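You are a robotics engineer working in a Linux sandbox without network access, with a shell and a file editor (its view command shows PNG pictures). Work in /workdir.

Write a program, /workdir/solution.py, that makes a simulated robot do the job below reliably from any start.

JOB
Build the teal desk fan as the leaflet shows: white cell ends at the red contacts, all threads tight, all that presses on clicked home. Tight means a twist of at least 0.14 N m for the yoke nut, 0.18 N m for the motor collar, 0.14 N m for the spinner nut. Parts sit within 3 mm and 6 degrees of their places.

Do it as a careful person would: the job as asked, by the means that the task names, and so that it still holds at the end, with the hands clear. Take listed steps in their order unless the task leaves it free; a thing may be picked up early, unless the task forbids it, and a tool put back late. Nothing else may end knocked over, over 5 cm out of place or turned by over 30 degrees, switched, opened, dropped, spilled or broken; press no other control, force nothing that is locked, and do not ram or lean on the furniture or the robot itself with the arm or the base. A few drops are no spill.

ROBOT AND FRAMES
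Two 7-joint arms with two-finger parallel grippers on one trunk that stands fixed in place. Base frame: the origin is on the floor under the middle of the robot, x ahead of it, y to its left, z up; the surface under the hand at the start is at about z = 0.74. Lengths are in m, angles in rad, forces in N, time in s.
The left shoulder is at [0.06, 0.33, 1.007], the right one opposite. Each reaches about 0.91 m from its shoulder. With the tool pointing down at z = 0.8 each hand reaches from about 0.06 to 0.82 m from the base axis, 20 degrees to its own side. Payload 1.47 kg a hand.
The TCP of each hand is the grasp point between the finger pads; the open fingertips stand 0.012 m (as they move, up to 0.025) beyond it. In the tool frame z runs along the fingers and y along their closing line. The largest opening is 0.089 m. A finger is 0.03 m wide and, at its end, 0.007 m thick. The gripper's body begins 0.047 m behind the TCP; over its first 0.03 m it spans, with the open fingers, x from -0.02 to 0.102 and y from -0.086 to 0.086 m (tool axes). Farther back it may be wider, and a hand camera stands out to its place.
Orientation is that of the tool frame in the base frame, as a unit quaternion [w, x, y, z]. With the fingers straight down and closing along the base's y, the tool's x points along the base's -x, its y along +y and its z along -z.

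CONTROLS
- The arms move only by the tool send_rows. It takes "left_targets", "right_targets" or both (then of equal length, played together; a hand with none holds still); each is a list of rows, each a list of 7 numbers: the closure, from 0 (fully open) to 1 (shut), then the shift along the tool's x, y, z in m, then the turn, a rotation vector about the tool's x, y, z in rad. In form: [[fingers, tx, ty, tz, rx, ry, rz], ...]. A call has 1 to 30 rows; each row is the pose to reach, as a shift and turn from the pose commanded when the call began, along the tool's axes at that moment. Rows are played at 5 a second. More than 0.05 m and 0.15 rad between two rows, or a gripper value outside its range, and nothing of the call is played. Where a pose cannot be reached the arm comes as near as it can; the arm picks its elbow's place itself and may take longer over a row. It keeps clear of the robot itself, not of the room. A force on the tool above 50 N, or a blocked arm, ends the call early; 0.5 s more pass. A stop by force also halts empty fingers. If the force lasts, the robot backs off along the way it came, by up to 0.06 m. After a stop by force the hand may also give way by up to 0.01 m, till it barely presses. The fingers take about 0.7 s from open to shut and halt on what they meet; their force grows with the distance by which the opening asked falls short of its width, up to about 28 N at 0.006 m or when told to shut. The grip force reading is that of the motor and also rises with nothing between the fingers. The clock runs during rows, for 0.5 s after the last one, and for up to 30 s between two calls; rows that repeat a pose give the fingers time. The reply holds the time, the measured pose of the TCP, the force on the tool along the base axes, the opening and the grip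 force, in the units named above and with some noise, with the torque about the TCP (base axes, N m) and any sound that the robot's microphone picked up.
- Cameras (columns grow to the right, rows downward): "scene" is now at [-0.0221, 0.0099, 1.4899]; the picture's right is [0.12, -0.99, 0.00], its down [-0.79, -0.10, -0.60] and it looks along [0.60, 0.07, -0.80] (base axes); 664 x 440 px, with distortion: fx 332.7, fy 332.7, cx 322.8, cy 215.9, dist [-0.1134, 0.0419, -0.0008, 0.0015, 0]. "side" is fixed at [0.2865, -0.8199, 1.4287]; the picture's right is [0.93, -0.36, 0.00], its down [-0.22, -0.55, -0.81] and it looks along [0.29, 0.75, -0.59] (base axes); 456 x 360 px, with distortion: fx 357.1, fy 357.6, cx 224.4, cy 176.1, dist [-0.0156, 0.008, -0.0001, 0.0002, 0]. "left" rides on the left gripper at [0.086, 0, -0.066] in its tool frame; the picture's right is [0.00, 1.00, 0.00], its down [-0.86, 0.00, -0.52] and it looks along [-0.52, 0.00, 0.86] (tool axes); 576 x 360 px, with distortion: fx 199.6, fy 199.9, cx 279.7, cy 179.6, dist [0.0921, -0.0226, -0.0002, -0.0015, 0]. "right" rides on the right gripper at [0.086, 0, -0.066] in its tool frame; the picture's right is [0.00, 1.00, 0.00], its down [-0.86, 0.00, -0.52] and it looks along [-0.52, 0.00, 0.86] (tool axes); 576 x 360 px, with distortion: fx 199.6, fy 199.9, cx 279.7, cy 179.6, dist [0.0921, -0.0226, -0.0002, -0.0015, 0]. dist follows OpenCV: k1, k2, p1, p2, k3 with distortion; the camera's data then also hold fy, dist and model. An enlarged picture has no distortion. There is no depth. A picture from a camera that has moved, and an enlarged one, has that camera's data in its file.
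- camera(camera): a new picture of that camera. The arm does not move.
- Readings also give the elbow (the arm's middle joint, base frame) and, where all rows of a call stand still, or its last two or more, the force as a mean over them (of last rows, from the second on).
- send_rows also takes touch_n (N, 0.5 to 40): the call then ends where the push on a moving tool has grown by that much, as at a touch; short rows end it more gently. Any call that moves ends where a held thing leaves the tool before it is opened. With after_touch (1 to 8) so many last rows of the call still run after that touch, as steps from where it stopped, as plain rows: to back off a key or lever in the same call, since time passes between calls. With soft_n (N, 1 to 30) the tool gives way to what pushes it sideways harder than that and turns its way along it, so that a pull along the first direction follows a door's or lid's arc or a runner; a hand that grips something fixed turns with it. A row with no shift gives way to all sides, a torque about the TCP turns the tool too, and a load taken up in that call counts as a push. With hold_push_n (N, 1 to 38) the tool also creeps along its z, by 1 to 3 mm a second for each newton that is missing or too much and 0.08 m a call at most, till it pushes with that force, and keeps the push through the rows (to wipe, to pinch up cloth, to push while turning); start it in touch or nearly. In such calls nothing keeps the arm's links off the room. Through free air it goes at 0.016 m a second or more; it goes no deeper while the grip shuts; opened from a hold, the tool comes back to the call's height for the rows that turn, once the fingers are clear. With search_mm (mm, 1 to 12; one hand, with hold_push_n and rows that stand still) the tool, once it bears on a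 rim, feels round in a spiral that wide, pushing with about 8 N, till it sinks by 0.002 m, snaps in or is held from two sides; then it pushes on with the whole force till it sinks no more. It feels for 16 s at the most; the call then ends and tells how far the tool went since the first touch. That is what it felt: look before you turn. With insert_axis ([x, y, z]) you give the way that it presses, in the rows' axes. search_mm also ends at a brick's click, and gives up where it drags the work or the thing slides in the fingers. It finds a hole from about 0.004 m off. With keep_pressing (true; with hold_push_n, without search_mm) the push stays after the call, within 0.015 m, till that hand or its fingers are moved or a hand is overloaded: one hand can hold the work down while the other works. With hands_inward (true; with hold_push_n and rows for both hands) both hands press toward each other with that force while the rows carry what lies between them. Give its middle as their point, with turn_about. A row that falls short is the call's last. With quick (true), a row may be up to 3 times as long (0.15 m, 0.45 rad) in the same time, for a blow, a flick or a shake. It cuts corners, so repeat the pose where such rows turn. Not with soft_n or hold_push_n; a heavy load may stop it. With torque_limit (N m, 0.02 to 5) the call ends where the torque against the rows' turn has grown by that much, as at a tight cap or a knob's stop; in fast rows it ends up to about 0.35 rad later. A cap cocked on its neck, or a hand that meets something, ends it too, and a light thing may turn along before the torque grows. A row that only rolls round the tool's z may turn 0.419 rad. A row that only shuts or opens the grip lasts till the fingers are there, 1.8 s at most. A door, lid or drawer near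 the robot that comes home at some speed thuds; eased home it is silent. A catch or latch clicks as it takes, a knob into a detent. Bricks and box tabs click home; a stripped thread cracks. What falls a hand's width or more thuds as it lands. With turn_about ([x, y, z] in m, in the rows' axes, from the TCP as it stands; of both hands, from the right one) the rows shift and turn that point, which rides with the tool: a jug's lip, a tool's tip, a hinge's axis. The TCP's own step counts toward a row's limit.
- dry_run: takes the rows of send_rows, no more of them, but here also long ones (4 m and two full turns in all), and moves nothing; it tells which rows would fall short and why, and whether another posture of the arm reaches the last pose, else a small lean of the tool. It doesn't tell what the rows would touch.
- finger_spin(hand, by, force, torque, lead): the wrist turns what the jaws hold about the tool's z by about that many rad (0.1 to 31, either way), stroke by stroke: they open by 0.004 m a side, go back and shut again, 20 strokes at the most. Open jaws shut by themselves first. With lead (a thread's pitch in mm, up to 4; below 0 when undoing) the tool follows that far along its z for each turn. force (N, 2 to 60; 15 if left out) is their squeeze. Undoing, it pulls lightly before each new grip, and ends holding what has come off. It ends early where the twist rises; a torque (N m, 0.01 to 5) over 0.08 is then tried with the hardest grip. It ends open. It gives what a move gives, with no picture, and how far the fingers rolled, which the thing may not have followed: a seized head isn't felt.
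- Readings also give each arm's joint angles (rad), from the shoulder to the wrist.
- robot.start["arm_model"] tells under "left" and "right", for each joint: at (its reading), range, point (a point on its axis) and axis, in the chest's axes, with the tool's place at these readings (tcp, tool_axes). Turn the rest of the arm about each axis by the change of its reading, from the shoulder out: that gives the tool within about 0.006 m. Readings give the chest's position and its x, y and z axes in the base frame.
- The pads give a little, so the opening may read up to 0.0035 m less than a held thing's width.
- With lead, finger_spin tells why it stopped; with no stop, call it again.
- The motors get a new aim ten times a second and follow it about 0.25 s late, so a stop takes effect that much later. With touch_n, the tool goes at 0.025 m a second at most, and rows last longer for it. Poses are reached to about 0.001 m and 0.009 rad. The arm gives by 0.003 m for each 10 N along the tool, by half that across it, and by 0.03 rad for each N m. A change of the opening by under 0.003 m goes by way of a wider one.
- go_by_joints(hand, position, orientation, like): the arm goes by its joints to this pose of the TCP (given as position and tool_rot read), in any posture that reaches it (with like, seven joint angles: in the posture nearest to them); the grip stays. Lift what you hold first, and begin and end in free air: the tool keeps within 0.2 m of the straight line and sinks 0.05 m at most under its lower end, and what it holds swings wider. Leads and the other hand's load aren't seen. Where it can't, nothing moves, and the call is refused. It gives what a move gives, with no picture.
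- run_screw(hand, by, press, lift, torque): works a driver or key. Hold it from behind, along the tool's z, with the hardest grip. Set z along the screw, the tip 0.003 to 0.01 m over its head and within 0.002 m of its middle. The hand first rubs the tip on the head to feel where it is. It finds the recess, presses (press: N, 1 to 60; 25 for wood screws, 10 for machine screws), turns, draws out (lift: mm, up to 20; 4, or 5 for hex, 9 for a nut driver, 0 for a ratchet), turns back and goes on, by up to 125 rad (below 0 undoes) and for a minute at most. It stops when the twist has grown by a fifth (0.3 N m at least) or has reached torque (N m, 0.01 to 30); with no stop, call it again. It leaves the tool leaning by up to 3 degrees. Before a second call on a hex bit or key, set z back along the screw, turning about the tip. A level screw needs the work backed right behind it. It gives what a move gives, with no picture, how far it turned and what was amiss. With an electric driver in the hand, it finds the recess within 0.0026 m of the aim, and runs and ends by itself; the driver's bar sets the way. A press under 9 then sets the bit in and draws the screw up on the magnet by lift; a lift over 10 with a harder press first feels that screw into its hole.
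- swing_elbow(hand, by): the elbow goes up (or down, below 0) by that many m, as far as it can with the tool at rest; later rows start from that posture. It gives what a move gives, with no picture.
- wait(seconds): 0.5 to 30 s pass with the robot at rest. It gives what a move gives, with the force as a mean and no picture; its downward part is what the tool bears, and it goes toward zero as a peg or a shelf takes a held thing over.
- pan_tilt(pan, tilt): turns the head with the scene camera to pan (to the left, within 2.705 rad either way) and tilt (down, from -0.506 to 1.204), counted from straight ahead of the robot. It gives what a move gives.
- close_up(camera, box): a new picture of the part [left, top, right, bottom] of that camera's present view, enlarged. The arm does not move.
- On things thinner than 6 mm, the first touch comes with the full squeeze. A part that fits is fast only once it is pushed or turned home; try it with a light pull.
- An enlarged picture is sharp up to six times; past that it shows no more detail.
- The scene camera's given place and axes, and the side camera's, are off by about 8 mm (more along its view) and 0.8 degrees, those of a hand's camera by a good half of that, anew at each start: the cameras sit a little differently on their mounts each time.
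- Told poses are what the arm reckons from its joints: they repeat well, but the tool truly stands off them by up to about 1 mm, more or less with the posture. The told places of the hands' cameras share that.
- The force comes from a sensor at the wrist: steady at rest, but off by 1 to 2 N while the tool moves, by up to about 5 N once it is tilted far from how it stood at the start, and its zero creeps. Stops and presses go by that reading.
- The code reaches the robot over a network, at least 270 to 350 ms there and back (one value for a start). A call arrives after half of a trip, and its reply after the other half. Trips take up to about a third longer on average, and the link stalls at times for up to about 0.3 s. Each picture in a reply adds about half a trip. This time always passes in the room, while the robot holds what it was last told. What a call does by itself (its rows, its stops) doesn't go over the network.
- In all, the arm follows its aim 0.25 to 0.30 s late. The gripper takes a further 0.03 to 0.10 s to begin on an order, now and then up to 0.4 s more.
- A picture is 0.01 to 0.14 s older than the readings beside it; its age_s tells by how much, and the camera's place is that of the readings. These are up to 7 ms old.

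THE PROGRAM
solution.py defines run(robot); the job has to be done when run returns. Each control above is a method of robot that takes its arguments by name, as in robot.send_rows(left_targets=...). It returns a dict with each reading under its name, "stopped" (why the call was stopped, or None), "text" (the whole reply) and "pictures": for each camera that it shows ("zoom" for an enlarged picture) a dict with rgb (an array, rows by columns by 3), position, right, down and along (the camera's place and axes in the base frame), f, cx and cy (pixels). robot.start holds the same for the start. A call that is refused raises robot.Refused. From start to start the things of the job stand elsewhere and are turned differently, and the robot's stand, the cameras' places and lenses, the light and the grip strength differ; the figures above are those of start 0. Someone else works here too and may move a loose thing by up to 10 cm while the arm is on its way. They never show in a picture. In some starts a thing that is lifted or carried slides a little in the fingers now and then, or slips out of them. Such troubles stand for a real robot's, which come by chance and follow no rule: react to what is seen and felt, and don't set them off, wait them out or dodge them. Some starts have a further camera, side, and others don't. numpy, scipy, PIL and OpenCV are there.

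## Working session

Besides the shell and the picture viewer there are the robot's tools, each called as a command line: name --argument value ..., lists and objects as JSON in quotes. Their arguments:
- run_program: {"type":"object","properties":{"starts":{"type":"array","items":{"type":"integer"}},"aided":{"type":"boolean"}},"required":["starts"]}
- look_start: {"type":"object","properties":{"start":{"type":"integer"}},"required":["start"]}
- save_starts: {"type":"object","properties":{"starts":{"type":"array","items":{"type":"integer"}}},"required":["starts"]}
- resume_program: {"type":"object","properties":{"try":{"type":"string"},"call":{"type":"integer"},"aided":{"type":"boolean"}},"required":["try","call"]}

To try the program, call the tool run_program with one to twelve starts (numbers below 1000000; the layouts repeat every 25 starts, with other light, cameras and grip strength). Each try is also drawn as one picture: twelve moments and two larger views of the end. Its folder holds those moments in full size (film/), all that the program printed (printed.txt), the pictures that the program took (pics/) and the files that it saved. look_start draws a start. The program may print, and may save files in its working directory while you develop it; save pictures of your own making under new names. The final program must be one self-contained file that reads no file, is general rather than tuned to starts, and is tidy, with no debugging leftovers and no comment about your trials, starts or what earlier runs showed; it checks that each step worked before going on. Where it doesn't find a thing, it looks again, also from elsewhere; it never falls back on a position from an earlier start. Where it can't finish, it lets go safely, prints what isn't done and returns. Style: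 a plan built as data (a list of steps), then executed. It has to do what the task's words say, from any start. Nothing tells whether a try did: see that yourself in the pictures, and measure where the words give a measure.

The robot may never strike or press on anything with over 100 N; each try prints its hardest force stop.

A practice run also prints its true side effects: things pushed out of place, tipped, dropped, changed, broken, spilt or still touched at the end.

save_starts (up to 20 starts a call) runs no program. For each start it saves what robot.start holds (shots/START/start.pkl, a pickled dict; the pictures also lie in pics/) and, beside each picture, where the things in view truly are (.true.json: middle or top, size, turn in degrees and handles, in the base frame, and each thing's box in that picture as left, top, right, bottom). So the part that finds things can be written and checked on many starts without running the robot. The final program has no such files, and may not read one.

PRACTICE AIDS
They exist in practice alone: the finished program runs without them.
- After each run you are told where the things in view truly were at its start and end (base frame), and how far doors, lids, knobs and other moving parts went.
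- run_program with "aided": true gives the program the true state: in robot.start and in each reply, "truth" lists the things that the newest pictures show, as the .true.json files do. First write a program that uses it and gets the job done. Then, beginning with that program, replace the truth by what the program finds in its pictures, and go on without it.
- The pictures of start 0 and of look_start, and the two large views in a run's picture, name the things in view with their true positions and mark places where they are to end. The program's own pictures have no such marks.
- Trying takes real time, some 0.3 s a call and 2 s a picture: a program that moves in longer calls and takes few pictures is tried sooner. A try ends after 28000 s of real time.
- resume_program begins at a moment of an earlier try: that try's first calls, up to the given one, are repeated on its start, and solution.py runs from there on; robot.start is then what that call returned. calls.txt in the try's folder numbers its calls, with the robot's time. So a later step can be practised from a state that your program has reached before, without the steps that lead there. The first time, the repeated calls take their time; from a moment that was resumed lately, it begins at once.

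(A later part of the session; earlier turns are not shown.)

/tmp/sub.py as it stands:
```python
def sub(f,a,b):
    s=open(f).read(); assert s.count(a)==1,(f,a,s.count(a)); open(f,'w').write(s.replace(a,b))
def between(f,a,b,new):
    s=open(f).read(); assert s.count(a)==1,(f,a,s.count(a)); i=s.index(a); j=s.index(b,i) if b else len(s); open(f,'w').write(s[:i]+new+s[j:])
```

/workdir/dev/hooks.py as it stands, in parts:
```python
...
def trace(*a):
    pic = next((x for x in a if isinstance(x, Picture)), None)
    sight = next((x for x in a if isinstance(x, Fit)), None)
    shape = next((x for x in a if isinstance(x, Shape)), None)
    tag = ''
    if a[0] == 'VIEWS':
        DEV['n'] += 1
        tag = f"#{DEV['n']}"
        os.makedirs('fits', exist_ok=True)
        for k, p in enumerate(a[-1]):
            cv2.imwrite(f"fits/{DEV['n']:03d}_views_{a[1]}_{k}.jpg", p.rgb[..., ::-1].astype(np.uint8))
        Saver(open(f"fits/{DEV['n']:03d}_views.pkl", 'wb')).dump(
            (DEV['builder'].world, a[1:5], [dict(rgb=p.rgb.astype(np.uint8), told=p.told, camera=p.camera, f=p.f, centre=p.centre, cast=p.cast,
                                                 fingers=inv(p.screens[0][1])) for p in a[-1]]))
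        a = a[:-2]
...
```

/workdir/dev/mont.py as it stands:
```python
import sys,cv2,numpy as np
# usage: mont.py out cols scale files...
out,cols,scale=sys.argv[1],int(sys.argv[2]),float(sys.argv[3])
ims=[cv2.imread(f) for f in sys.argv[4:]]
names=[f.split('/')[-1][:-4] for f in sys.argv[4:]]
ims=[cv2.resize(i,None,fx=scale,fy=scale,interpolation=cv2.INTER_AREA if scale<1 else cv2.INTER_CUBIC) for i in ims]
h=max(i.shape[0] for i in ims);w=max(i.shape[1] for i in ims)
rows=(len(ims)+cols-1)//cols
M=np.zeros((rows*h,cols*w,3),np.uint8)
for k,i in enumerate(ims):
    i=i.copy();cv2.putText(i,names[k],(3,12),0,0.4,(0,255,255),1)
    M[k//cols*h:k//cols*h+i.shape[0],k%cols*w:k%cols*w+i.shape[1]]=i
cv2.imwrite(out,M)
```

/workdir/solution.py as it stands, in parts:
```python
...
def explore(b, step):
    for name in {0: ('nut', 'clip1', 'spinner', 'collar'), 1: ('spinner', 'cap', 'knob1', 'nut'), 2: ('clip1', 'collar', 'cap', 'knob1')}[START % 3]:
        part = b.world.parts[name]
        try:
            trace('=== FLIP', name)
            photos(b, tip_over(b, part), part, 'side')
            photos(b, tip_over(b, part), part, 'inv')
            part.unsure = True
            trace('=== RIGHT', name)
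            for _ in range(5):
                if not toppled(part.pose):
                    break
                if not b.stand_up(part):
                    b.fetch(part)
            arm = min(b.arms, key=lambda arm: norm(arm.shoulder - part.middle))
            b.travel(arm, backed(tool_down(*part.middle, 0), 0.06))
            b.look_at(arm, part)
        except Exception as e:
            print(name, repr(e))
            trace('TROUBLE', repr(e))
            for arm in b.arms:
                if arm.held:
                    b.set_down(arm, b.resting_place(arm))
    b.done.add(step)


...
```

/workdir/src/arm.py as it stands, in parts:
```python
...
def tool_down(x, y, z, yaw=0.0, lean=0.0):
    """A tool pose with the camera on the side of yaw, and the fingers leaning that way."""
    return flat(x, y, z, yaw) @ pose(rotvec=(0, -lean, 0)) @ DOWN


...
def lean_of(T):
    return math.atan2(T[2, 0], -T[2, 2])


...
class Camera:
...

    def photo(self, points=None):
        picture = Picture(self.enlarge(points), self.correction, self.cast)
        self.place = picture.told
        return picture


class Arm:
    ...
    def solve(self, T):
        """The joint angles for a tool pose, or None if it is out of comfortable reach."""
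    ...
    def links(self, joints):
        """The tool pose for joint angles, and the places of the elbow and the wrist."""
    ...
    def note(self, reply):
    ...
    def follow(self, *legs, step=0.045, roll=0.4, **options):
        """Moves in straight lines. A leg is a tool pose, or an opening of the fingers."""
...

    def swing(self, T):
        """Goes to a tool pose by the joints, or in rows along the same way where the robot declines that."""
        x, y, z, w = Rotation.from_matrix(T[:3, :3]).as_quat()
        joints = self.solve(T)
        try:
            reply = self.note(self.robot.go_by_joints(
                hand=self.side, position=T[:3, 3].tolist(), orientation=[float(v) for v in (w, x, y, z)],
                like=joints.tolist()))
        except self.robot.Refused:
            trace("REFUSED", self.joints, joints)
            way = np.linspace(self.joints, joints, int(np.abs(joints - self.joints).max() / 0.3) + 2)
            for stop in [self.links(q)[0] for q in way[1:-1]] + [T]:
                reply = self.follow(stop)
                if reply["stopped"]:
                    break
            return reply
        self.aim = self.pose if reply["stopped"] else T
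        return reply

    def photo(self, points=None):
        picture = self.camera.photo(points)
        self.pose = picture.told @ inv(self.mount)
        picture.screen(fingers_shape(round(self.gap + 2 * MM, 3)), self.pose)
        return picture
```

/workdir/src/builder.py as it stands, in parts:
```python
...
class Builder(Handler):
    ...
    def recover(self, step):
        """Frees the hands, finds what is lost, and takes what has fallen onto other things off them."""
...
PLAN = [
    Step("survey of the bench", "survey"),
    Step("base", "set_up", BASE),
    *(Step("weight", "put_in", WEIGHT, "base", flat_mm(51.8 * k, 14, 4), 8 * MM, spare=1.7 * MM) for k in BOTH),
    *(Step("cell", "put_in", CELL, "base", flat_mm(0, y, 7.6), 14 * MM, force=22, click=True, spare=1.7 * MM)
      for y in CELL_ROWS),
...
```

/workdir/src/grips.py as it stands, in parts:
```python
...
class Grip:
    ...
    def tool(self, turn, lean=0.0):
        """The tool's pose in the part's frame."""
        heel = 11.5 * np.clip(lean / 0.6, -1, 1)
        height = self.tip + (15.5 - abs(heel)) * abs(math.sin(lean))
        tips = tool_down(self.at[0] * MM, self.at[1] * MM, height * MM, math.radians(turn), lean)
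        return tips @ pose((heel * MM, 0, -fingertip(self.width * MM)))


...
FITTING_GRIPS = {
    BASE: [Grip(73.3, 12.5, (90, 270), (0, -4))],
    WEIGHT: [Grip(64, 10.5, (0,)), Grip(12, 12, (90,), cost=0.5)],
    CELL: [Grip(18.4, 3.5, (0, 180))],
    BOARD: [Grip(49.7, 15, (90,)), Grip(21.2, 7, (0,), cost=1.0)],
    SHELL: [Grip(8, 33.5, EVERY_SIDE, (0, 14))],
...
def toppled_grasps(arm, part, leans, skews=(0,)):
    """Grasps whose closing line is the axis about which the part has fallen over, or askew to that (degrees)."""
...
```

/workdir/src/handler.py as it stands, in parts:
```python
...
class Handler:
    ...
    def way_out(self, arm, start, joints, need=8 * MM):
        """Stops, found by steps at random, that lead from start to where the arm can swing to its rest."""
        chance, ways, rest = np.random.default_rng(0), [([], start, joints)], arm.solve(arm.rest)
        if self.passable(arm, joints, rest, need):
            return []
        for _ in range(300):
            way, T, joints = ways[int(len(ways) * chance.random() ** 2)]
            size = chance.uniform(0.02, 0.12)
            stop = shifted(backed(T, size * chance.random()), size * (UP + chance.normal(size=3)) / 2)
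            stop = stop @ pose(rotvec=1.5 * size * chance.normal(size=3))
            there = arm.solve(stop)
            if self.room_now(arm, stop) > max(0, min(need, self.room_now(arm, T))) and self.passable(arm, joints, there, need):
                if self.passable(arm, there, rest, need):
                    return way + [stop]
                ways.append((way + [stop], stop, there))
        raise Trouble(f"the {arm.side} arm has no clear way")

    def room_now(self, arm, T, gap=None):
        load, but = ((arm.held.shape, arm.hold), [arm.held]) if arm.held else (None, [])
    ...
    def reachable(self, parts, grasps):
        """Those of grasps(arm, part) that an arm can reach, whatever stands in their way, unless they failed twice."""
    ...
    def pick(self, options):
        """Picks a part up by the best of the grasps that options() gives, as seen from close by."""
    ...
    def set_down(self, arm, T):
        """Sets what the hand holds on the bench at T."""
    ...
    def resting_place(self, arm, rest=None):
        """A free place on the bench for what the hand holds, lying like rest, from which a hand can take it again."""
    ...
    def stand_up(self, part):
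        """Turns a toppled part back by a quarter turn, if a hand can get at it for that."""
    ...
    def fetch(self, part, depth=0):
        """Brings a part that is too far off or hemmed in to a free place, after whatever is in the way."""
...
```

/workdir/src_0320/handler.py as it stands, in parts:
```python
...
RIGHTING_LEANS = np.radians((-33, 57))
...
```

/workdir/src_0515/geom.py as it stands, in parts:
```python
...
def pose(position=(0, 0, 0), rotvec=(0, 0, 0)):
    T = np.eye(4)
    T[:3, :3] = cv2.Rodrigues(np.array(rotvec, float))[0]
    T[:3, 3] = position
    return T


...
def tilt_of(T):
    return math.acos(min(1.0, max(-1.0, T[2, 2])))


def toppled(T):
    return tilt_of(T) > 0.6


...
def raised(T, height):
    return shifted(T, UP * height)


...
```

```bash
cd /workdir/src; cat > /tmp/e2.py <<'EOF'
from sub import *
between('arm.py','''    def swing(self, T):''','''    def photo(self, points=None):
        picture = self.camera.photo''','''    def swing(self, T, joints=None):
        """Goes to a tool pose by the joints. A way that the robot declines is halved, and if short, gone in rows."""
        x, y, z, w = Rotation.from_matrix(T[:3, :3]).as_quat()
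        joints = self.solve(T) if joints is None else joints
        try:
            reply = self.note(self.robot.go_by_joints(
                hand=self.side, position=T[:3, 3].tolist(), orientation=[float(v) for v in (w, x, y, z)],
                like=joints.tolist()))
        except self.robot.Refused as refusal:
            trace("REFUSED", self.joints, joints, refusal)
            return None
        self.aim = self.pose if reply["stopped"] else T
        return reply

''')
s=open('arm.py').read()
i=s.index('    def swing(self, T, joints=None):'); j=s.index('    def photo(self, points=None):\n        picture = self.camera.photo')
s=s[:i]+'''    def swing(self, T, joints=None, halvings=4):
        """Goes to a tool pose by the joints. A way that the robot declines is halved, and at last gone in rows."""
        x, y, z, w = Rotation.from_matrix(T[:3, :3]).as_quat()
        joints = self.solve(T) if joints is None else joints
        try:
            reply = self.note(self.robot.go_by_joints(
                hand=self.side, position=T[:3, 3].tolist(), orientation=[float(v) for v in (w, x, y, z)],
                like=joints.tolist()))
        except self.robot.Refused as refusal:
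            trace("REFUSED", self.joints, joints, refusal)
            if not halvings or np.abs(joints - self.joints).max() < 0.3:
                return self.follow(T)
            halfway = (self.joints + joints) / 2
            reply = self.swing(self.links(halfway)[0], halfway, halvings - 1)
            return reply if reply["stopped"] else self.swing(T, joints, halvings - 1)
        trace("swung", np.abs(joints - self.joints).max(), joints, self.joints) if np.abs(joints - self.joints).max() > 0.25 else 0
        self.aim = self.pose if reply["stopped"] else T
        return reply

'''+s[j:]
s=s.replace('''        trace("swung", np.abs(joints - self.joints).max(), joints, self.joints) if np.abs(joints - self.joints).max() > 0.25 else 0
''','''        trace("SWUNG", joints, self.joints)
''')
open('arm.py','w').write(s)
sub('../dev/hooks.py',"    if a[0] == 'VIEWS':\n","    if a[0] == 'SWUNG' and np.abs(a[1] - a[2]).max() < 0.25:\n        return\n    if a[0] == 'VIEWS':\n")
sub('handler.py','''                ways.append((way + [stop], stop, there))
        raise''','''                ways.append((way + [stop], stop, there))
        if start is arm.pose:
            arm.follow(raised(arm.aim, 0.04), touch_n=10)
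        raise''')
EOF
PYTHONPATH=../dev python /tmp/e2.py
cat > ../dev/x_flip.py <<'EOF'


# flipping exploration (development only)
START = int(os.getcwd().split('start')[-1])
_righting = righting_grasps


def forward_grasps(arm, part):
    for g in toppled_grasps(arm, part, RIGHTING_LEANS):
        if part.pose[2, 2] > 0.8 or g.tool[:3, 2] @ part.pose[:3, 2] > 0 or part.pose[2, 2] < -0.8:
            yield replace(g, cost=g.cost + 2 * (lean_of(g.tool) < 0))


def tip_over(b, part, again):
    global righting_grasps
    righting_grasps = forward_grasps
    try:
        arm = b.pick(lambda: b.reachable([part], forward_grasps))
        if not arm:
            b.fetch(part)
            arm = b.pick(lambda: b.reachable([part], forward_grasps))
        righting_grasps = forward_grasps if again else _righting
        lean = max(RIGHTING_LEANS, key=lambda lean: abs(lean - lean_of(arm.pose)))
        b.set_down(arm, b.resting_place(arm, tool_down(0, 0, 0, 0, lean) @ arm.hold))
    finally:
        righting_grasps = _righting


def explore(b, step):
    for name, tips in {0: (('nut', 2), ('clip1', 2), ('weight1', 1), ('collar', 2), ('motor', 1)),
                       1: (('spinner', 2), ('cap', 2), ('knob1', 2), ('board', 1), ('nut', 1)),
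                       2: (('clip1', 1), ('collar', 1), ('cap', 1), ('knob1', 1), ('spinner', 1), ('yoke', 1))}[START % 3]:
        part = b.world.parts[name]
        try:
            trace('=== FLIP', name, tips)
            for k in range(tips):
                tip_over(b, part, k + 1 < tips)
        except Exception as e:
            print(name, 'flip', repr(e))
            trace('TROUBLE', repr(e))
        trace('=== RIGHT', name)
        own = next(s for s in PLAN if s.shape is part.shape)
        for _ in range(8):
            try:
                b.recover(own)
                if not toppled(part.pose):
                    arm = b.pick(lambda: b.reachable([part], functools.partial(named_grasps, grips=FITTING_GRIPS[part.shape])) if not toppled(part.pose) else [])
                    if arm:
                        b.set_down(arm, b.resting_place(arm))
                        trace('RIGHTED', name)
                        break
                trace('tilt', math.degrees(tilt_of(part.pose)))
                if not (toppled(part.pose) and b.stand_up(part)):
                    b.fetch(part)
            except Exception as e:
                print(name, 'right', repr(e))
                trace('TROUBLE', repr(e))
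    b.done.add(step)


Builder.put_in = explore
EOF
cd ../dev; python build.py until=3 extra=x_flip.py
```

```text
(no output)
```

run_program --starts '[93,94,95]' --aided true

```text
start 93: the program ran to its end; ended at 726 s after 415 calls; force stops 0; side effects: none; picture: runs/032_start93/film.png
truly, at the start (base frame, m): desk fan base middle [0.491, -0.048, 0.75], turned -10.0 degrees; steel weight middle [0.378, -0.185, 0.75], turned 3.0 degrees; steel weight middle [0.382, -0.268, 0.75], turned 96.0 degrees; fan yoke middle [0.736, -0.367, 0.795], turned -83.0 degrees; fan drum middle [0.736, 0.184, 0.766], turned -179.0 degrees; fan motor middle [0.65, -0.02, 0.767], turned -81.0 degrees; desk fan impeller middle [0.592, 0.391, 0.749], turned 82.0 degrees; fan cell middle [0.677, -0.135, 0.749], turned 157.0 degrees; fan cell middle [0.448, -0.226, 0.749], turned -8.0 degrees; dial board middle [0.58, -0.489, 0.758], turned -114.0 degrees; base shell middle [0.571, 0.177, 0.765], turned -89.0 degrees; control knob middle [0.617, -0.082, 0.747], turned 38.0 degrees; control knob middle [0.763, -0.194, 0.747], turned 151.0 degrees; yoke nut middle [0.836, -0.413, 0.748], turned -93.0 degrees; pivot clip middle [0.615, -0.193, 0.747], turned 56.0 degrees; pivot clip middle [0.92, -0.334, 0.747], turned 3.0 degrees
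truly, at the end (base frame, m): desk fan base middle [0.41, 0.001, 0.75], turned -90.0 degrees; steel weight middle [0.378, -0.185, 0.75], turned 3.0 degrees; steel weight middle [0.476, -0.412, 0.75], turned 169.0 degrees; fan yoke middle [0.736, -0.367, 0.795], turned -83.0 degrees; fan drum middle [0.736, 0.184, 0.766], turned -179.0 degrees; fan motor middle [0.377, -0.573, 0.767], turned -127.0 degrees; desk fan impeller middle [0.592, 0.391, 0.749], turned 82.0 degrees; fan cell middle [0.677, -0.135, 0.749], turned 157.0 degrees; fan cell middle [0.448, -0.226, 0.749], turned -8.0 degrees; dial board middle [0.58, -0.489, 0.758], turned -114.0 degrees; base shell middle [0.571, 0.177, 0.765], turned -89.0 degrees; control knob middle [0.617, -0.082, 0.747], turned 38.0 degrees; control knob middle [0.763, -0.194, 0.747], turned 151.0 degrees; yoke nut middle [0.555, -0.311, 0.748], turned 5.0 degrees; pivot clip middle [0.478, -0.573, 0.747], turned -30.0 degrees; pivot clip middle [0.92, -0.334, 0.747], turned 3.0 degrees
Not done: weight, cell, cell, dial board, shell, knob, knob, yoke, yoke nut, drum, clip, clip, motor, motor collar, impeller, spinner nut, yoke square on the shell, grille, cap.
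calls 415 real 790 cpu 74

start 94: the program ran to its end; ended at 811 s after 436 calls; force stops 0; side effects: none; picture: runs/032_start94/film.png
truly, at the start (base frame, m): desk fan base middle [0.603, -0.008, 0.75], turned -87.0 degrees; steel weight middle [0.448, -0.001, 0.75], turned 125.0 degrees; steel weight middle [0.5, -0.382, 0.75], turned -164.0 degrees; fan yoke middle [0.769, -0.291, 0.795], turned -83.0 degrees; fan drum middle [0.731, 0.172, 0.766], turned -83.0 degrees; fan motor middle [0.637, -0.288, 0.767], turned -78.0 degrees; desk fan impeller middle [0.573, 0.235, 0.749], turned -90.0 degrees; fan cell middle [0.397, -0.161, 0.749], turned -80.0 degrees; fan cell middle [0.466, -0.067, 0.749], turned 146.0 degrees; dial board middle [0.69, -0.49, 0.758], turned -168.0 degrees; base shell middle [0.394, 0.135, 0.765], turned 69.0 degrees; control knob middle [0.595, 0.15, 0.747], turned 156.0 degrees; control knob middle [0.456, -0.438, 0.747], turned -39.0 degrees; yoke nut middle [0.619, -0.129, 0.748], turned 100.0 degrees; pivot clip middle [0.706, -0.141, 0.747], turned -177.0 degrees; pivot clip middle [0.566, -0.36, 0.747], turned 69.0 degrees
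truly, at the end (base frame, m): desk fan base middle [0.32, -0.029, 0.75], turned -90.0 degrees; steel weight middle [0.448, -0.001, 0.75], turned 125.0 degrees; steel weight middle [0.5, -0.382, 0.75], turned -164.0 degrees; fan yoke middle [0.546, -0.539, 0.795], turned -114.0 degrees; fan drum middle [0.731, 0.172, 0.766], turned -83.0 degrees; fan motor middle [0.637, -0.288, 0.767], turned -78.0 degrees; desk fan impeller middle [0.573, 0.235, 0.749], turned -90.0 degrees; fan cell middle [0.397, -0.161, 0.749], turned -80.0 degrees; fan cell middle [0.466, -0.067, 0.749], turned 146.0 degrees; dial board middle [0.686, -0.402, 0.758], turned -96.0 degrees; base shell middle [0.394, 0.135, 0.765], turned 69.0 degrees; control knob middle [0.56, 0.379, 0.747], turned 33.0 degrees; control knob middle [0.456, -0.438, 0.747], turned -39.0 degrees; yoke nut middle [0.449, -0.278, 0.748], turned -54.0 degrees; pivot clip middle [0.706, -0.141, 0.747], turned -177.0 degrees; pivot clip middle [0.566, -0.36, 0.747], turned 69.0 degrees
base: the base is no longer under the hand
base: the base is not where it was seen
spinner right Trouble('the fingers did not get the spinner')
board flip Trouble('the fingers did not get the board')
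Not done: weight, cell, cell, dial board, shell, knob, knob, yoke, yoke nut, drum, clip, clip, motor, motor collar, impeller, spinner nut, yoke square on the shell, grille, cap.
calls 436 real 883 cpu 125

start 95: the program ran to its end; ended at 702 s after 380 calls; force stops 0; side effects: none; picture: runs/032_start95/film.png
truly, at the start (base frame, m): desk fan base middle [0.623, 0.005, 0.75], turned -92.0 degrees; steel weight middle [0.445, -0.191, 0.75], turned -146.0 degrees; steel weight middle [0.747, -0.207, 0.75], turned 49.0 degrees; fan yoke middle [0.65, -0.278, 0.795], turned -107.0 degrees; fan drum middle [0.668, 0.205, 0.766], turned -95.0 degrees; fan motor middle [0.731, -0.105, 0.767], turned -89.0 degrees; desk fan impeller middle [0.502, 0.413, 0.749], turned 93.0 degrees; fan cell middle [0.54, -0.18, 0.754], turned -105.0 degrees; fan cell middle [0.666, -0.104, 0.749], turned -169.0 degrees; dial board middle [0.574, -0.408, 0.758], turned -151.0 degrees; base shell middle [0.441, 0.115, 0.765], turned 29.0 degrees; control knob middle [0.512, -0.093, 0.747], turned 141.0 degrees; control knob middle [0.423, -0.032, 0.747], turned 151.0 degrees; yoke nut middle [0.369, -0.299, 0.748], turned 6.0 degrees; pivot clip middle [0.777, -0.089, 0.747], turned 129.0 degrees; pivot clip middle [0.575, -0.469, 0.747], turned -105.0 degrees
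truly, at the end (base frame, m): desk fan base middle [0.41, 0.075, 0.75], turned -90.0 degrees; steel weight middle [0.445, -0.191, 0.75], turned -146.0 degrees; steel weight middle [0.747, -0.207, 0.75], turned 49.0 degrees; fan yoke middle [0.384, -0.487, 0.795], turned -116.0 degrees; fan drum middle [0.669, 0.204, 0.766], turned -94.0 degrees; fan motor middle [0.731, -0.105, 0.767], turned -89.0 degrees; desk fan impeller middle [0.502, 0.413, 0.749], turned 93.0 degrees; fan cell middle [0.54, -0.18, 0.754], turned -105.0 degrees; fan cell middle [0.666, -0.104, 0.749], turned -169.0 degrees; dial board middle [0.574, -0.408, 0.758], turned -151.0 degrees; base shell middle [0.665, 0.492, 0.765], turned 75.0 degrees; control knob middle [0.512, -0.093, 0.747], turned 141.0 degrees; control knob middle [0.344, -0.129, 0.747], turned -173.0 degrees; yoke nut middle [0.369, -0.299, 0.748], turned 6.0 degrees; pivot clip middle [0.777, -0.089, 0.747], turned 129.0 degrees; pivot clip middle [0.525, -0.527, 0.746], turned -23.0 degrees
spinner right Trouble('the spinner is no longer under the hand')
spinner right Trouble('the spinner is no longer under the hand')
Not done: weight, cell, cell, dial board, shell, knob, knob, yoke, yoke nut, drum, clip, clip, motor, motor collar, impeller, spinner nut, yoke square on the shell, grille, cap.
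calls 380 real 754 cpu 71
```

```bash
cd /workdir/runs; for s in 93 94 95; do echo "--- $s"; awk '/STEP 2/{f=1} f' 032_start$s/log.txt | grep -E "FLIP|RIGHT|tilt|TROUBLE|SWUNG \[" | cut -c1-100 | sed 's/^\[\([0-9]*\) [0-9]*s\]/\1/' | tr '\n' ';'; echo; done; grep -h REFUSED 032*/log.txt | cut -c1-330; grep -E "TROUBLE|look base|spot base|on mat|gauge|calibr" 032_start94/log.txt | head -30 | cut -c1-150
```

```text
--- 93
46 === FLIP nut 2 ;95 === RIGHT nut ;97 tilt 179.78 ;116 tilt 89.85 ;146 RIGHTED nut ;146 === FLIP clip1 2 ;191 === RIGHT clip1 ;193 tilt 90.00 ;224 RIGHTED clip1 ;224 === FLIP weight1 1 ;241 === RIGHT weight1 ;243 tilt 90.05 ;273 RIGHTED weight1 ;273 === FLIP collar 2 ;307 === RIGHT collar ;309 tilt 179.85 ;328 tilt 89.77 ;358 RIGHTED collar ;358 === FLIP motor 1 ;377 === RIGHT motor ;379 tilt 89.89 ;414 RIGHTED motor ;
--- 94
81 === FLIP spinner 2 ;128 === RIGHT spinner ;130 tilt 179.94 ;151 tilt 89.96 ;161 TROUBLE Trouble('the fingers did not get the spinner') ;165 tilt 90.00 ;196 RIGHTED spinner ;196 === FLIP cap 2 ;229 === RIGHT cap ;231 tilt 179.86 ;250 tilt 90.04 ;279 RIGHTED cap ;279 === FLIP knob1 2 ;311 === RIGHT knob1 ;313 tilt 179.75 ;330 tilt 90.31 ;360 RIGHTED knob1 ;360 === FLIP board 1 ;368 TROUBLE Trouble('the fingers did not get the board') ;368 === RIGHT board ;383 RIGHTED board ;383 === FLIP nut 1 ;403 === RIGHT nut ;405 tilt 89.99 ;435 RIGHTED nut ;
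--- 95
61 === FLIP clip1 1 ;76 === RIGHT clip1 ;78 tilt 90.09 ;107 RIGHTED clip1 ;107 === FLIP collar 1 ;125 === RIGHT collar ;127 tilt 89.99 ;156 RIGHTED collar ;156 === FLIP cap 1 ;175 === RIGHT cap ;177 tilt 89.86 ;194 tilt 90.00 ;224 RIGHTED cap ;224 === FLIP knob1 1 ;243 === RIGHT knob1 ;245 tilt 90.06 ;275 RIGHTED knob1 ;275 === FLIP spinner 1 ;291 === RIGHT spinner ;293 tilt 90.05 ;303 TROUBLE Trouble('the spinner is no longer under the hand') ;310 TROUBLE Trouble('the spinner is no longer under the hand') ;325 RIGHTED spinner ;325 === FLIP yoke 1 ;343 === RIGHT yoke ;345 tilt 89.86 ;358 SWUNG [-1.33  0.05  0.    2.6  -1.71 -0.98  0.6 ] [-1.07  0.05 -0.26  2.6  -1.71 -0.99  0;379 RIGHTED yoke ;
[70 157s] REFUSED [ 0.04  0.17 -0.01  2.81 -0.01 -0.84  0.  ] [-0.2   0.11  0.    2.22  0.78  0.86  1.22] it found no way there; nothing moved 
[106 216s] REFUSED [ 0.06  0.17  0.02  2.81  0.08 -0.84 -0.02] [-0.18  0.11  0.    2.22  0.72  0.84  1.28] it found no way there; nothing moved 
[156 297s] REFUSED [-0.19 -0.14 -0.02  2.66  0.91  0.3  -1.36] [-0.64  0.29  0.    2.55 -1.44 -0.47  0.55] it found no way there; nothing moved 
[157 297s] REFUSED [-0.19 -0.14 -0.02  2.66  0.91  0.3  -1.36] [-0.42  0.08 -0.01  2.61 -0.27 -0.08 -0.4 ] it found no way there; nothing moved 
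[160 302s] REFUSED [-0.34  0.08 -0.05  2.61 -0.12 -0.08 -0.52] [-0.64  0.29  0.    2.55 -1.44 -0.47  0.55] it found no way there; nothing moved 
[183 344s] REFUSED [-0.77  0.15 -0.01  2.85 -1.09 -0.93  0.15] [-0.53  0.32  0.    1.82  0.    1.21  0.  ] it found no way there; nothing moved 
[318 563s] REFUSED [-0.21  0.32  0.05  2.54 -0.19 -0.72  0.04] [ 0.14  0.28  0.    2.   -0.76  0.88 -1.28] it found no way there; nothing moved 
[369 650s] REFUSED [ 0.78  0.53 -0.01  1.96  1.18 -0.56 -0.73] [-0.69  0.13  0.    2.01  0.19  1.49  0.32] it found no way there; nothing moved 
[388 682s] REFUSED [-0.67  0.27 -0.02  2.12  0.22  1.3   0.26] [-1.18  0.1   0.    2.64 -1.71 -0.49  0.79] it found no way there; nothing moved 
[390 685s] REFUSED [-0.88  0.18 -0.06  2.38 -0.73  0.39  0.51] [-1.18  0.1   0.    2.64 -1.71 -0.49  0.79] it found no way there; nothing moved 
[139 321s] REFUSED [ 0.2   0.86  0.04  1.7  -1.55 -0.82  0.71] [ 0.66  0.57  0.    1.66 -0.39  1.16 -0.83] it found no way there; nothing moved 
[140 321s] REFUSED [ 0.2   0.86  0.04  1.7  -1.55 -0.82  0.71] [ 0.43  0.71  0.02  1.68 -0.97  0.17 -0.06] it found no way there; nothing moved 
[240 492s] REFUSED [ 0.14  0.53  0.03  2.11 -1.26 -0.73  0.58] [0.32 0.83 0.   1.08 0.47 1.57 0.9 ] it found no way there; nothing moved 
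[393 745s] REFUSED [ 0.76  0.58  0.01  2.    1.46 -0.81 -0.68] [ 0.44  0.08  0.    2.21 -0.46  1.27 -0.67] it found no way there; nothing moved 
[394 745s] REFUSED [ 0.76  0.58  0.01  2.    1.46 -0.81 -0.68] [ 0.6   0.33  0.    2.11  0.5   0.23 -0.67] it found no way there; nothing moved 
[167 332s] REFUSED [-0.59  0.68  0.01  1.94 -1.24 -0.72  0.6 ] [-0.48  0.89  0.    1.06  0.47  1.54  0.88] it found no way there; nothing moved 
[235 448s] REFUSED [ 0.54  0.14  0.    2.88 -0.27 -0.87  0.04] [0.61 0.05 0.   2.18 0.   1.28 0.  ] it found no way there; nothing moved 
[335 620s] REFUSED [ 0.27  0.18 -0.01  2.42  0.93 -0.58 -0.51] [-0.61  0.13  0.    1.92 -0.08  1.61 -0.14] it found no way there; nothing moved 
[354 655s] REFUSED [-0.56  0.14 -0.04  1.91 -0.08  1.66 -0.13] [-1.33  0.05  0.    2.6  -1.71 -0.98  0.6 ] it found no way there; nothing moved 
[356 658s] REFUSED [-0.8   0.1  -0.17  2.26 -0.87  0.33  0.22] [-1.33  0.05  0.    2.6  -1.71 -0.98  0.6 ] it found no way there; nothing moved 
[19 52s] spot base 0.86 #1
[19 52s] gauge base 0.89 0.82 [604.22  -7.52 738.  ] 
[19 52s] spot base 0.83 #2
[19 52s] gauge base 0.86 0.81 [602.9   -8.52 738.  ] 
[19 52s] spot base 0.85 #3
[19 52s] gauge base 0.86 0.83 [602.06  -7.88 738.  ] 
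[19 52s] spot base 0.82 #4
[19 52s] gauge base 0.84 0.77 [603.17  -6.87 738.  ] 
[19 52s] calibrate right 0.80 [-0.07  0.5  -2.17  1.02 -1.07  1.98] 
[29 78s] spot base 0.75 #6
[29 78s] gauge base 0.85 0.73 [603.62 -10.79 734.  ] 
[29 78s] spot base 0.81 #7
[29 78s] gauge base 0.84 0.62 [603.8   -8.06 738.  ] 
[29 78s] spot base 0.72 #8
[29 78s] gauge base 0.78 0.77 [600.59  -6.13 732.  ] 
[29 78s] spot base 0.76 #9
[29 78s] gauge base 0.85 0.74 [599.59  -9.5  734.  ] 
[29 78s] calibrate left 0.75 [ 2.03  1.01 -6.35 -7.13  2.56  7.77] 
[32 89s] spot base 0.85 #12
[34 94s] last look base 0.16 0.93 [ 0.69 -0.71  0.    0.    0.   -4.14] #16
[35 96s] TROUBLE the base is no longer under the hand  
[39 102s] spot base 0.47 #17
[39 102s] spot base 0.47 #18
[39 102s] TROUBLE the base is not where it was seen  
[64 184s] on mat base 0.89 0.82 [ 0.68 -0.01  0.75] 0.00 #32
[64 184s] spot base 0.85 #33
[66 189s] spot base 0.89 #34
[66 189s] spot base 0.89 #35
[68 194s] last look base 0.78 0.93 [ 0.14 -0.61  0.    0.    0.    0.26] #36
[161 356s] TROUBLE Trouble('the fingers did not get the spinner') 
```

```bash
cd /workdir/runs; awk '/FLIP clip1/{f=1} /FLIP collar/{f=0} f' 032_start95/log.txt | cut -c1-130; cd ../dev; python mont.py /tmp/m.png 4 0.42 $(ls ../runs/032_start95/fits/*clip1.jpg | tail -12)
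```

```text
[61 151s] === FLIP clip1 1 
[63 156s] spot clip1 0.93 #22
[65 159s] last look clip1 0.65 1.00 [ 0.11  0.5   0.    0.    0.   -0.48] #23
[67 163s] shut clip1 30.80 31.00 [ 0.4 -1.   0.9] None 
[72 171s] held clip1 firm 0.88 0.88 0.96 [ 0.14  0.79  0.16 -0.03 -3.11  0.45] #24
[74 175s] set down [ 0.2   0.2  -0.03] [ 0.2 -0.3  0.9] 
[76 178s] === RIGHT clip1 
[78 181s] CHANGES 0.31 [(479, 422, 17, 19, 153.5), (624, 402, 40, 21, 348.5), (462, 391, 10, 11, 86.5), (470, 383, 7, 7, 36.0), (5
[78 181s] tilt 90.09 
[80 185s] spot clip1 0.94 #25
[80 185s] spot clip1 0.94 #26
[80 185s] spot nut 0.72 #27
[82 189s] last look clip1 0.82 1.00 [-0.4  -0.01  0.    0.    0.   -2.2 ] #28
[84 193s] shut clip1 30.80 31.00 [ 1.  -0.4  0.1] None 
[88 198s] held clip1 SUNK 0.52 0.67 0.88 [-0.53  1.6   2.48  1.17 -6.33 -1.64] #29
[90 203s] set down [-0.38 -0.3  -0.12] [-0.8  0.   0.8] 
[94 210s] CHANGES 0.29 [(660, 415, 4, 8, 21.0), (620, 395, 34, 20, 241.5), (462, 391, 10, 11, 87.5), (483, 353, 7, 7, 36.0), (491,
[96 213s] spot clip1 0.85 #30
[96 213s] spot clip1 0.85 #31
[98 217s] last look clip1 0.55 1.00 [-0.33 -0.15  0.    0.    0.   -1.59] #32
[100 220s] shut clip1 30.80 31.00 [ 0.3 -0.3 -0.1] None 
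[103 223s] held clip1 firm 0.53 0.55 0.73 [-0.22  0.69  0.02  0.17 -0.13 -2.4 ] #33
[105 227s] set down [ 0.49 -0.02 -0.32] [ 0.5 -0.2  0.4] 
[107 230s] RIGHTED clip1 [ WARN:0@0.010] global loadsave.cpp:275 findDecoder imread_('../runs/032_start95/fits/023_last'): can't open/read file: check file path/integrity
[ WARN:0@0.010] global loadsave.cpp:275 findDecoder imread_('look_clip1.jpg'): can't open/read file: check file path/integrity
[ WARN:0@0.016] global loadsave.cpp:275 findDecoder imread_('../runs/032_start95/fits/028_last'): can't open/read file: check file path/integrity
[ WARN:0@0.016] global loadsave.cpp:275 findDecoder imread_('look_clip1.jpg'): can't open/read file: check file path/integrity
[ WARN:0@0.021] global loadsave.cpp:275 findDecoder imread_('../runs/032_start95/fits/032_last'): can't open/read file: check file path/integrity
[ WARN:0@0.021] global loadsave.cpp:275 findDecoder imread_('look_clip1.jpg'): can't open/read file: check file path/integrity
Traceback (most recent call last):
  File "/workdir/dev/mont.py", line 6, in <module>
    ims=[cv2.resize(i,None,fx=scale,fy=scale,interpolation=cv2.INTER_AREA if scale<1 else cv2.INTER_CUBIC) for i in ims]
         ~~~~~~~~~~^^^^^^^^^^^^^^^^^^^^^^^^^^^^^^^^^^^^^^^^^^^^^^^^^^^^^^^^^^^^^^^^^^^^^^^^^^^^^^^^^^^^^^^
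cv2.error: OpenCV(4.12.0) /io/opencv/modules/imgproc/src/resize.cpp:4208: error: (-215:Assertion failed) !ssize.empty() in function 'resize'
```

View /tmp/m.png

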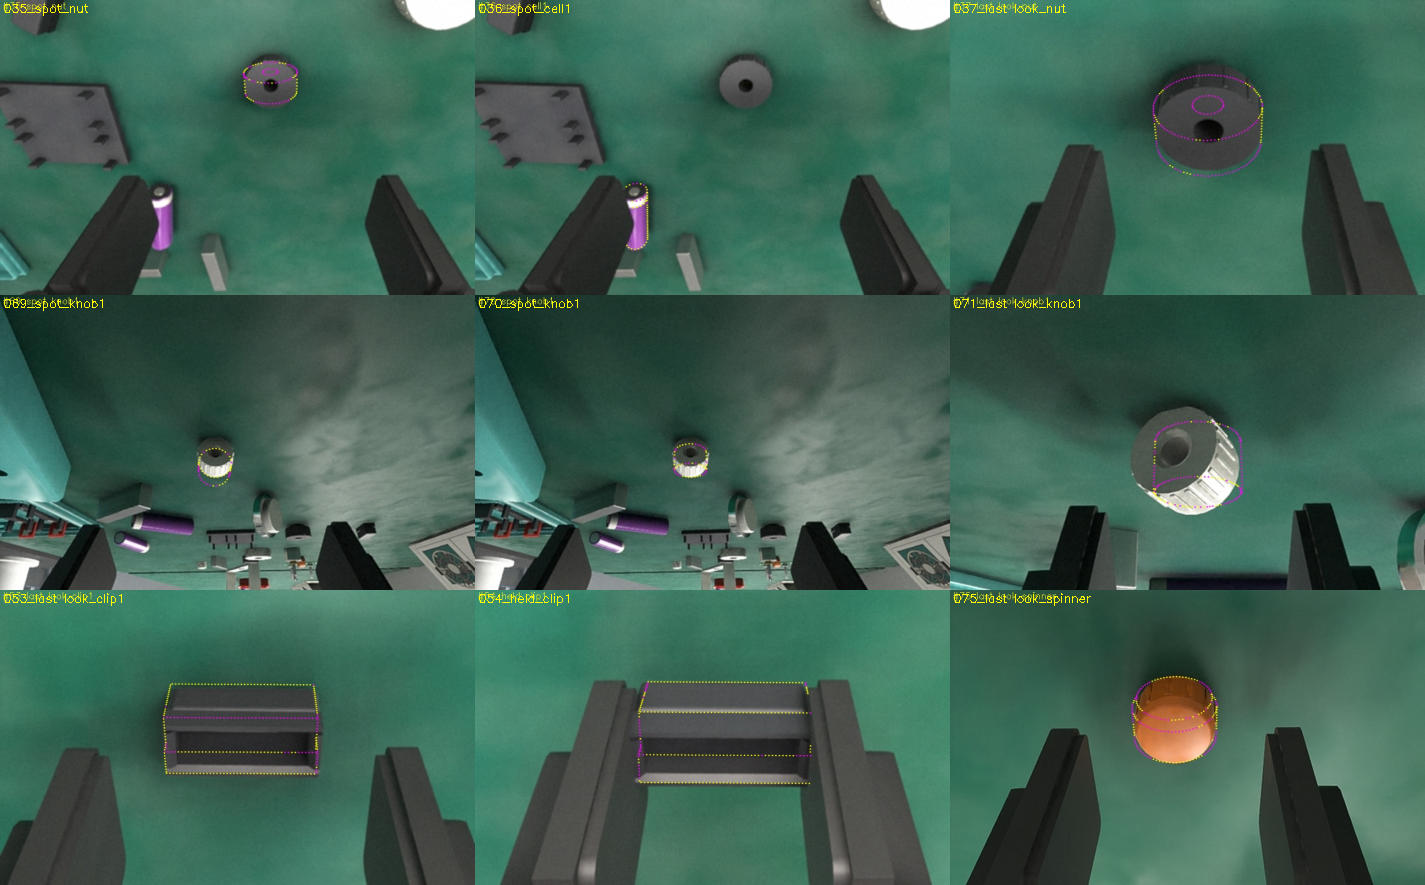

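```bash
cd /workdir/dev; cat crop.py | head -30; python crop.py /tmp/m.png 032_start95 24 25 28 29 30 31 32 33
```

```text
from ck import *
# crop.py out RUN k... : raw crops round the fitted part
ims=[]
for k in sys.argv[3:]:
    run=sys.argv[2]
    if '/' in k: run,k=k.split('/')
    p,d=loadfit(f'{run}/fits/{int(k):03d}.pkl'); sh=globals()[d['shape']]
    m=apply(d['pose'],sh.middle); c=p.project(m); r=1.5*sh.radius/p.grain(m)
    M=np.array([[120/r,0,120-c[0]*120/r],[0,120/r,120-c[1]*120/r]])
    im=cv2.warpAffine(p.rgb[...,::-1].astype(np.uint8),M,(240,240),flags=cv2.INTER_CUBIC)
    cv2.putText(im,f"{k} {math.degrees(tilt_of(d['pose'])):.0f}",(3,14),0,0.5,(0,255,255),1); ims.append(im)
ims+=[ims[0]*0]*(-len(ims)%6)
cv2.imwrite(sys.argv[1],np.vstack([np.hstack(ims[i:i+6]) for i in range(0,len(ims),6)]))
```

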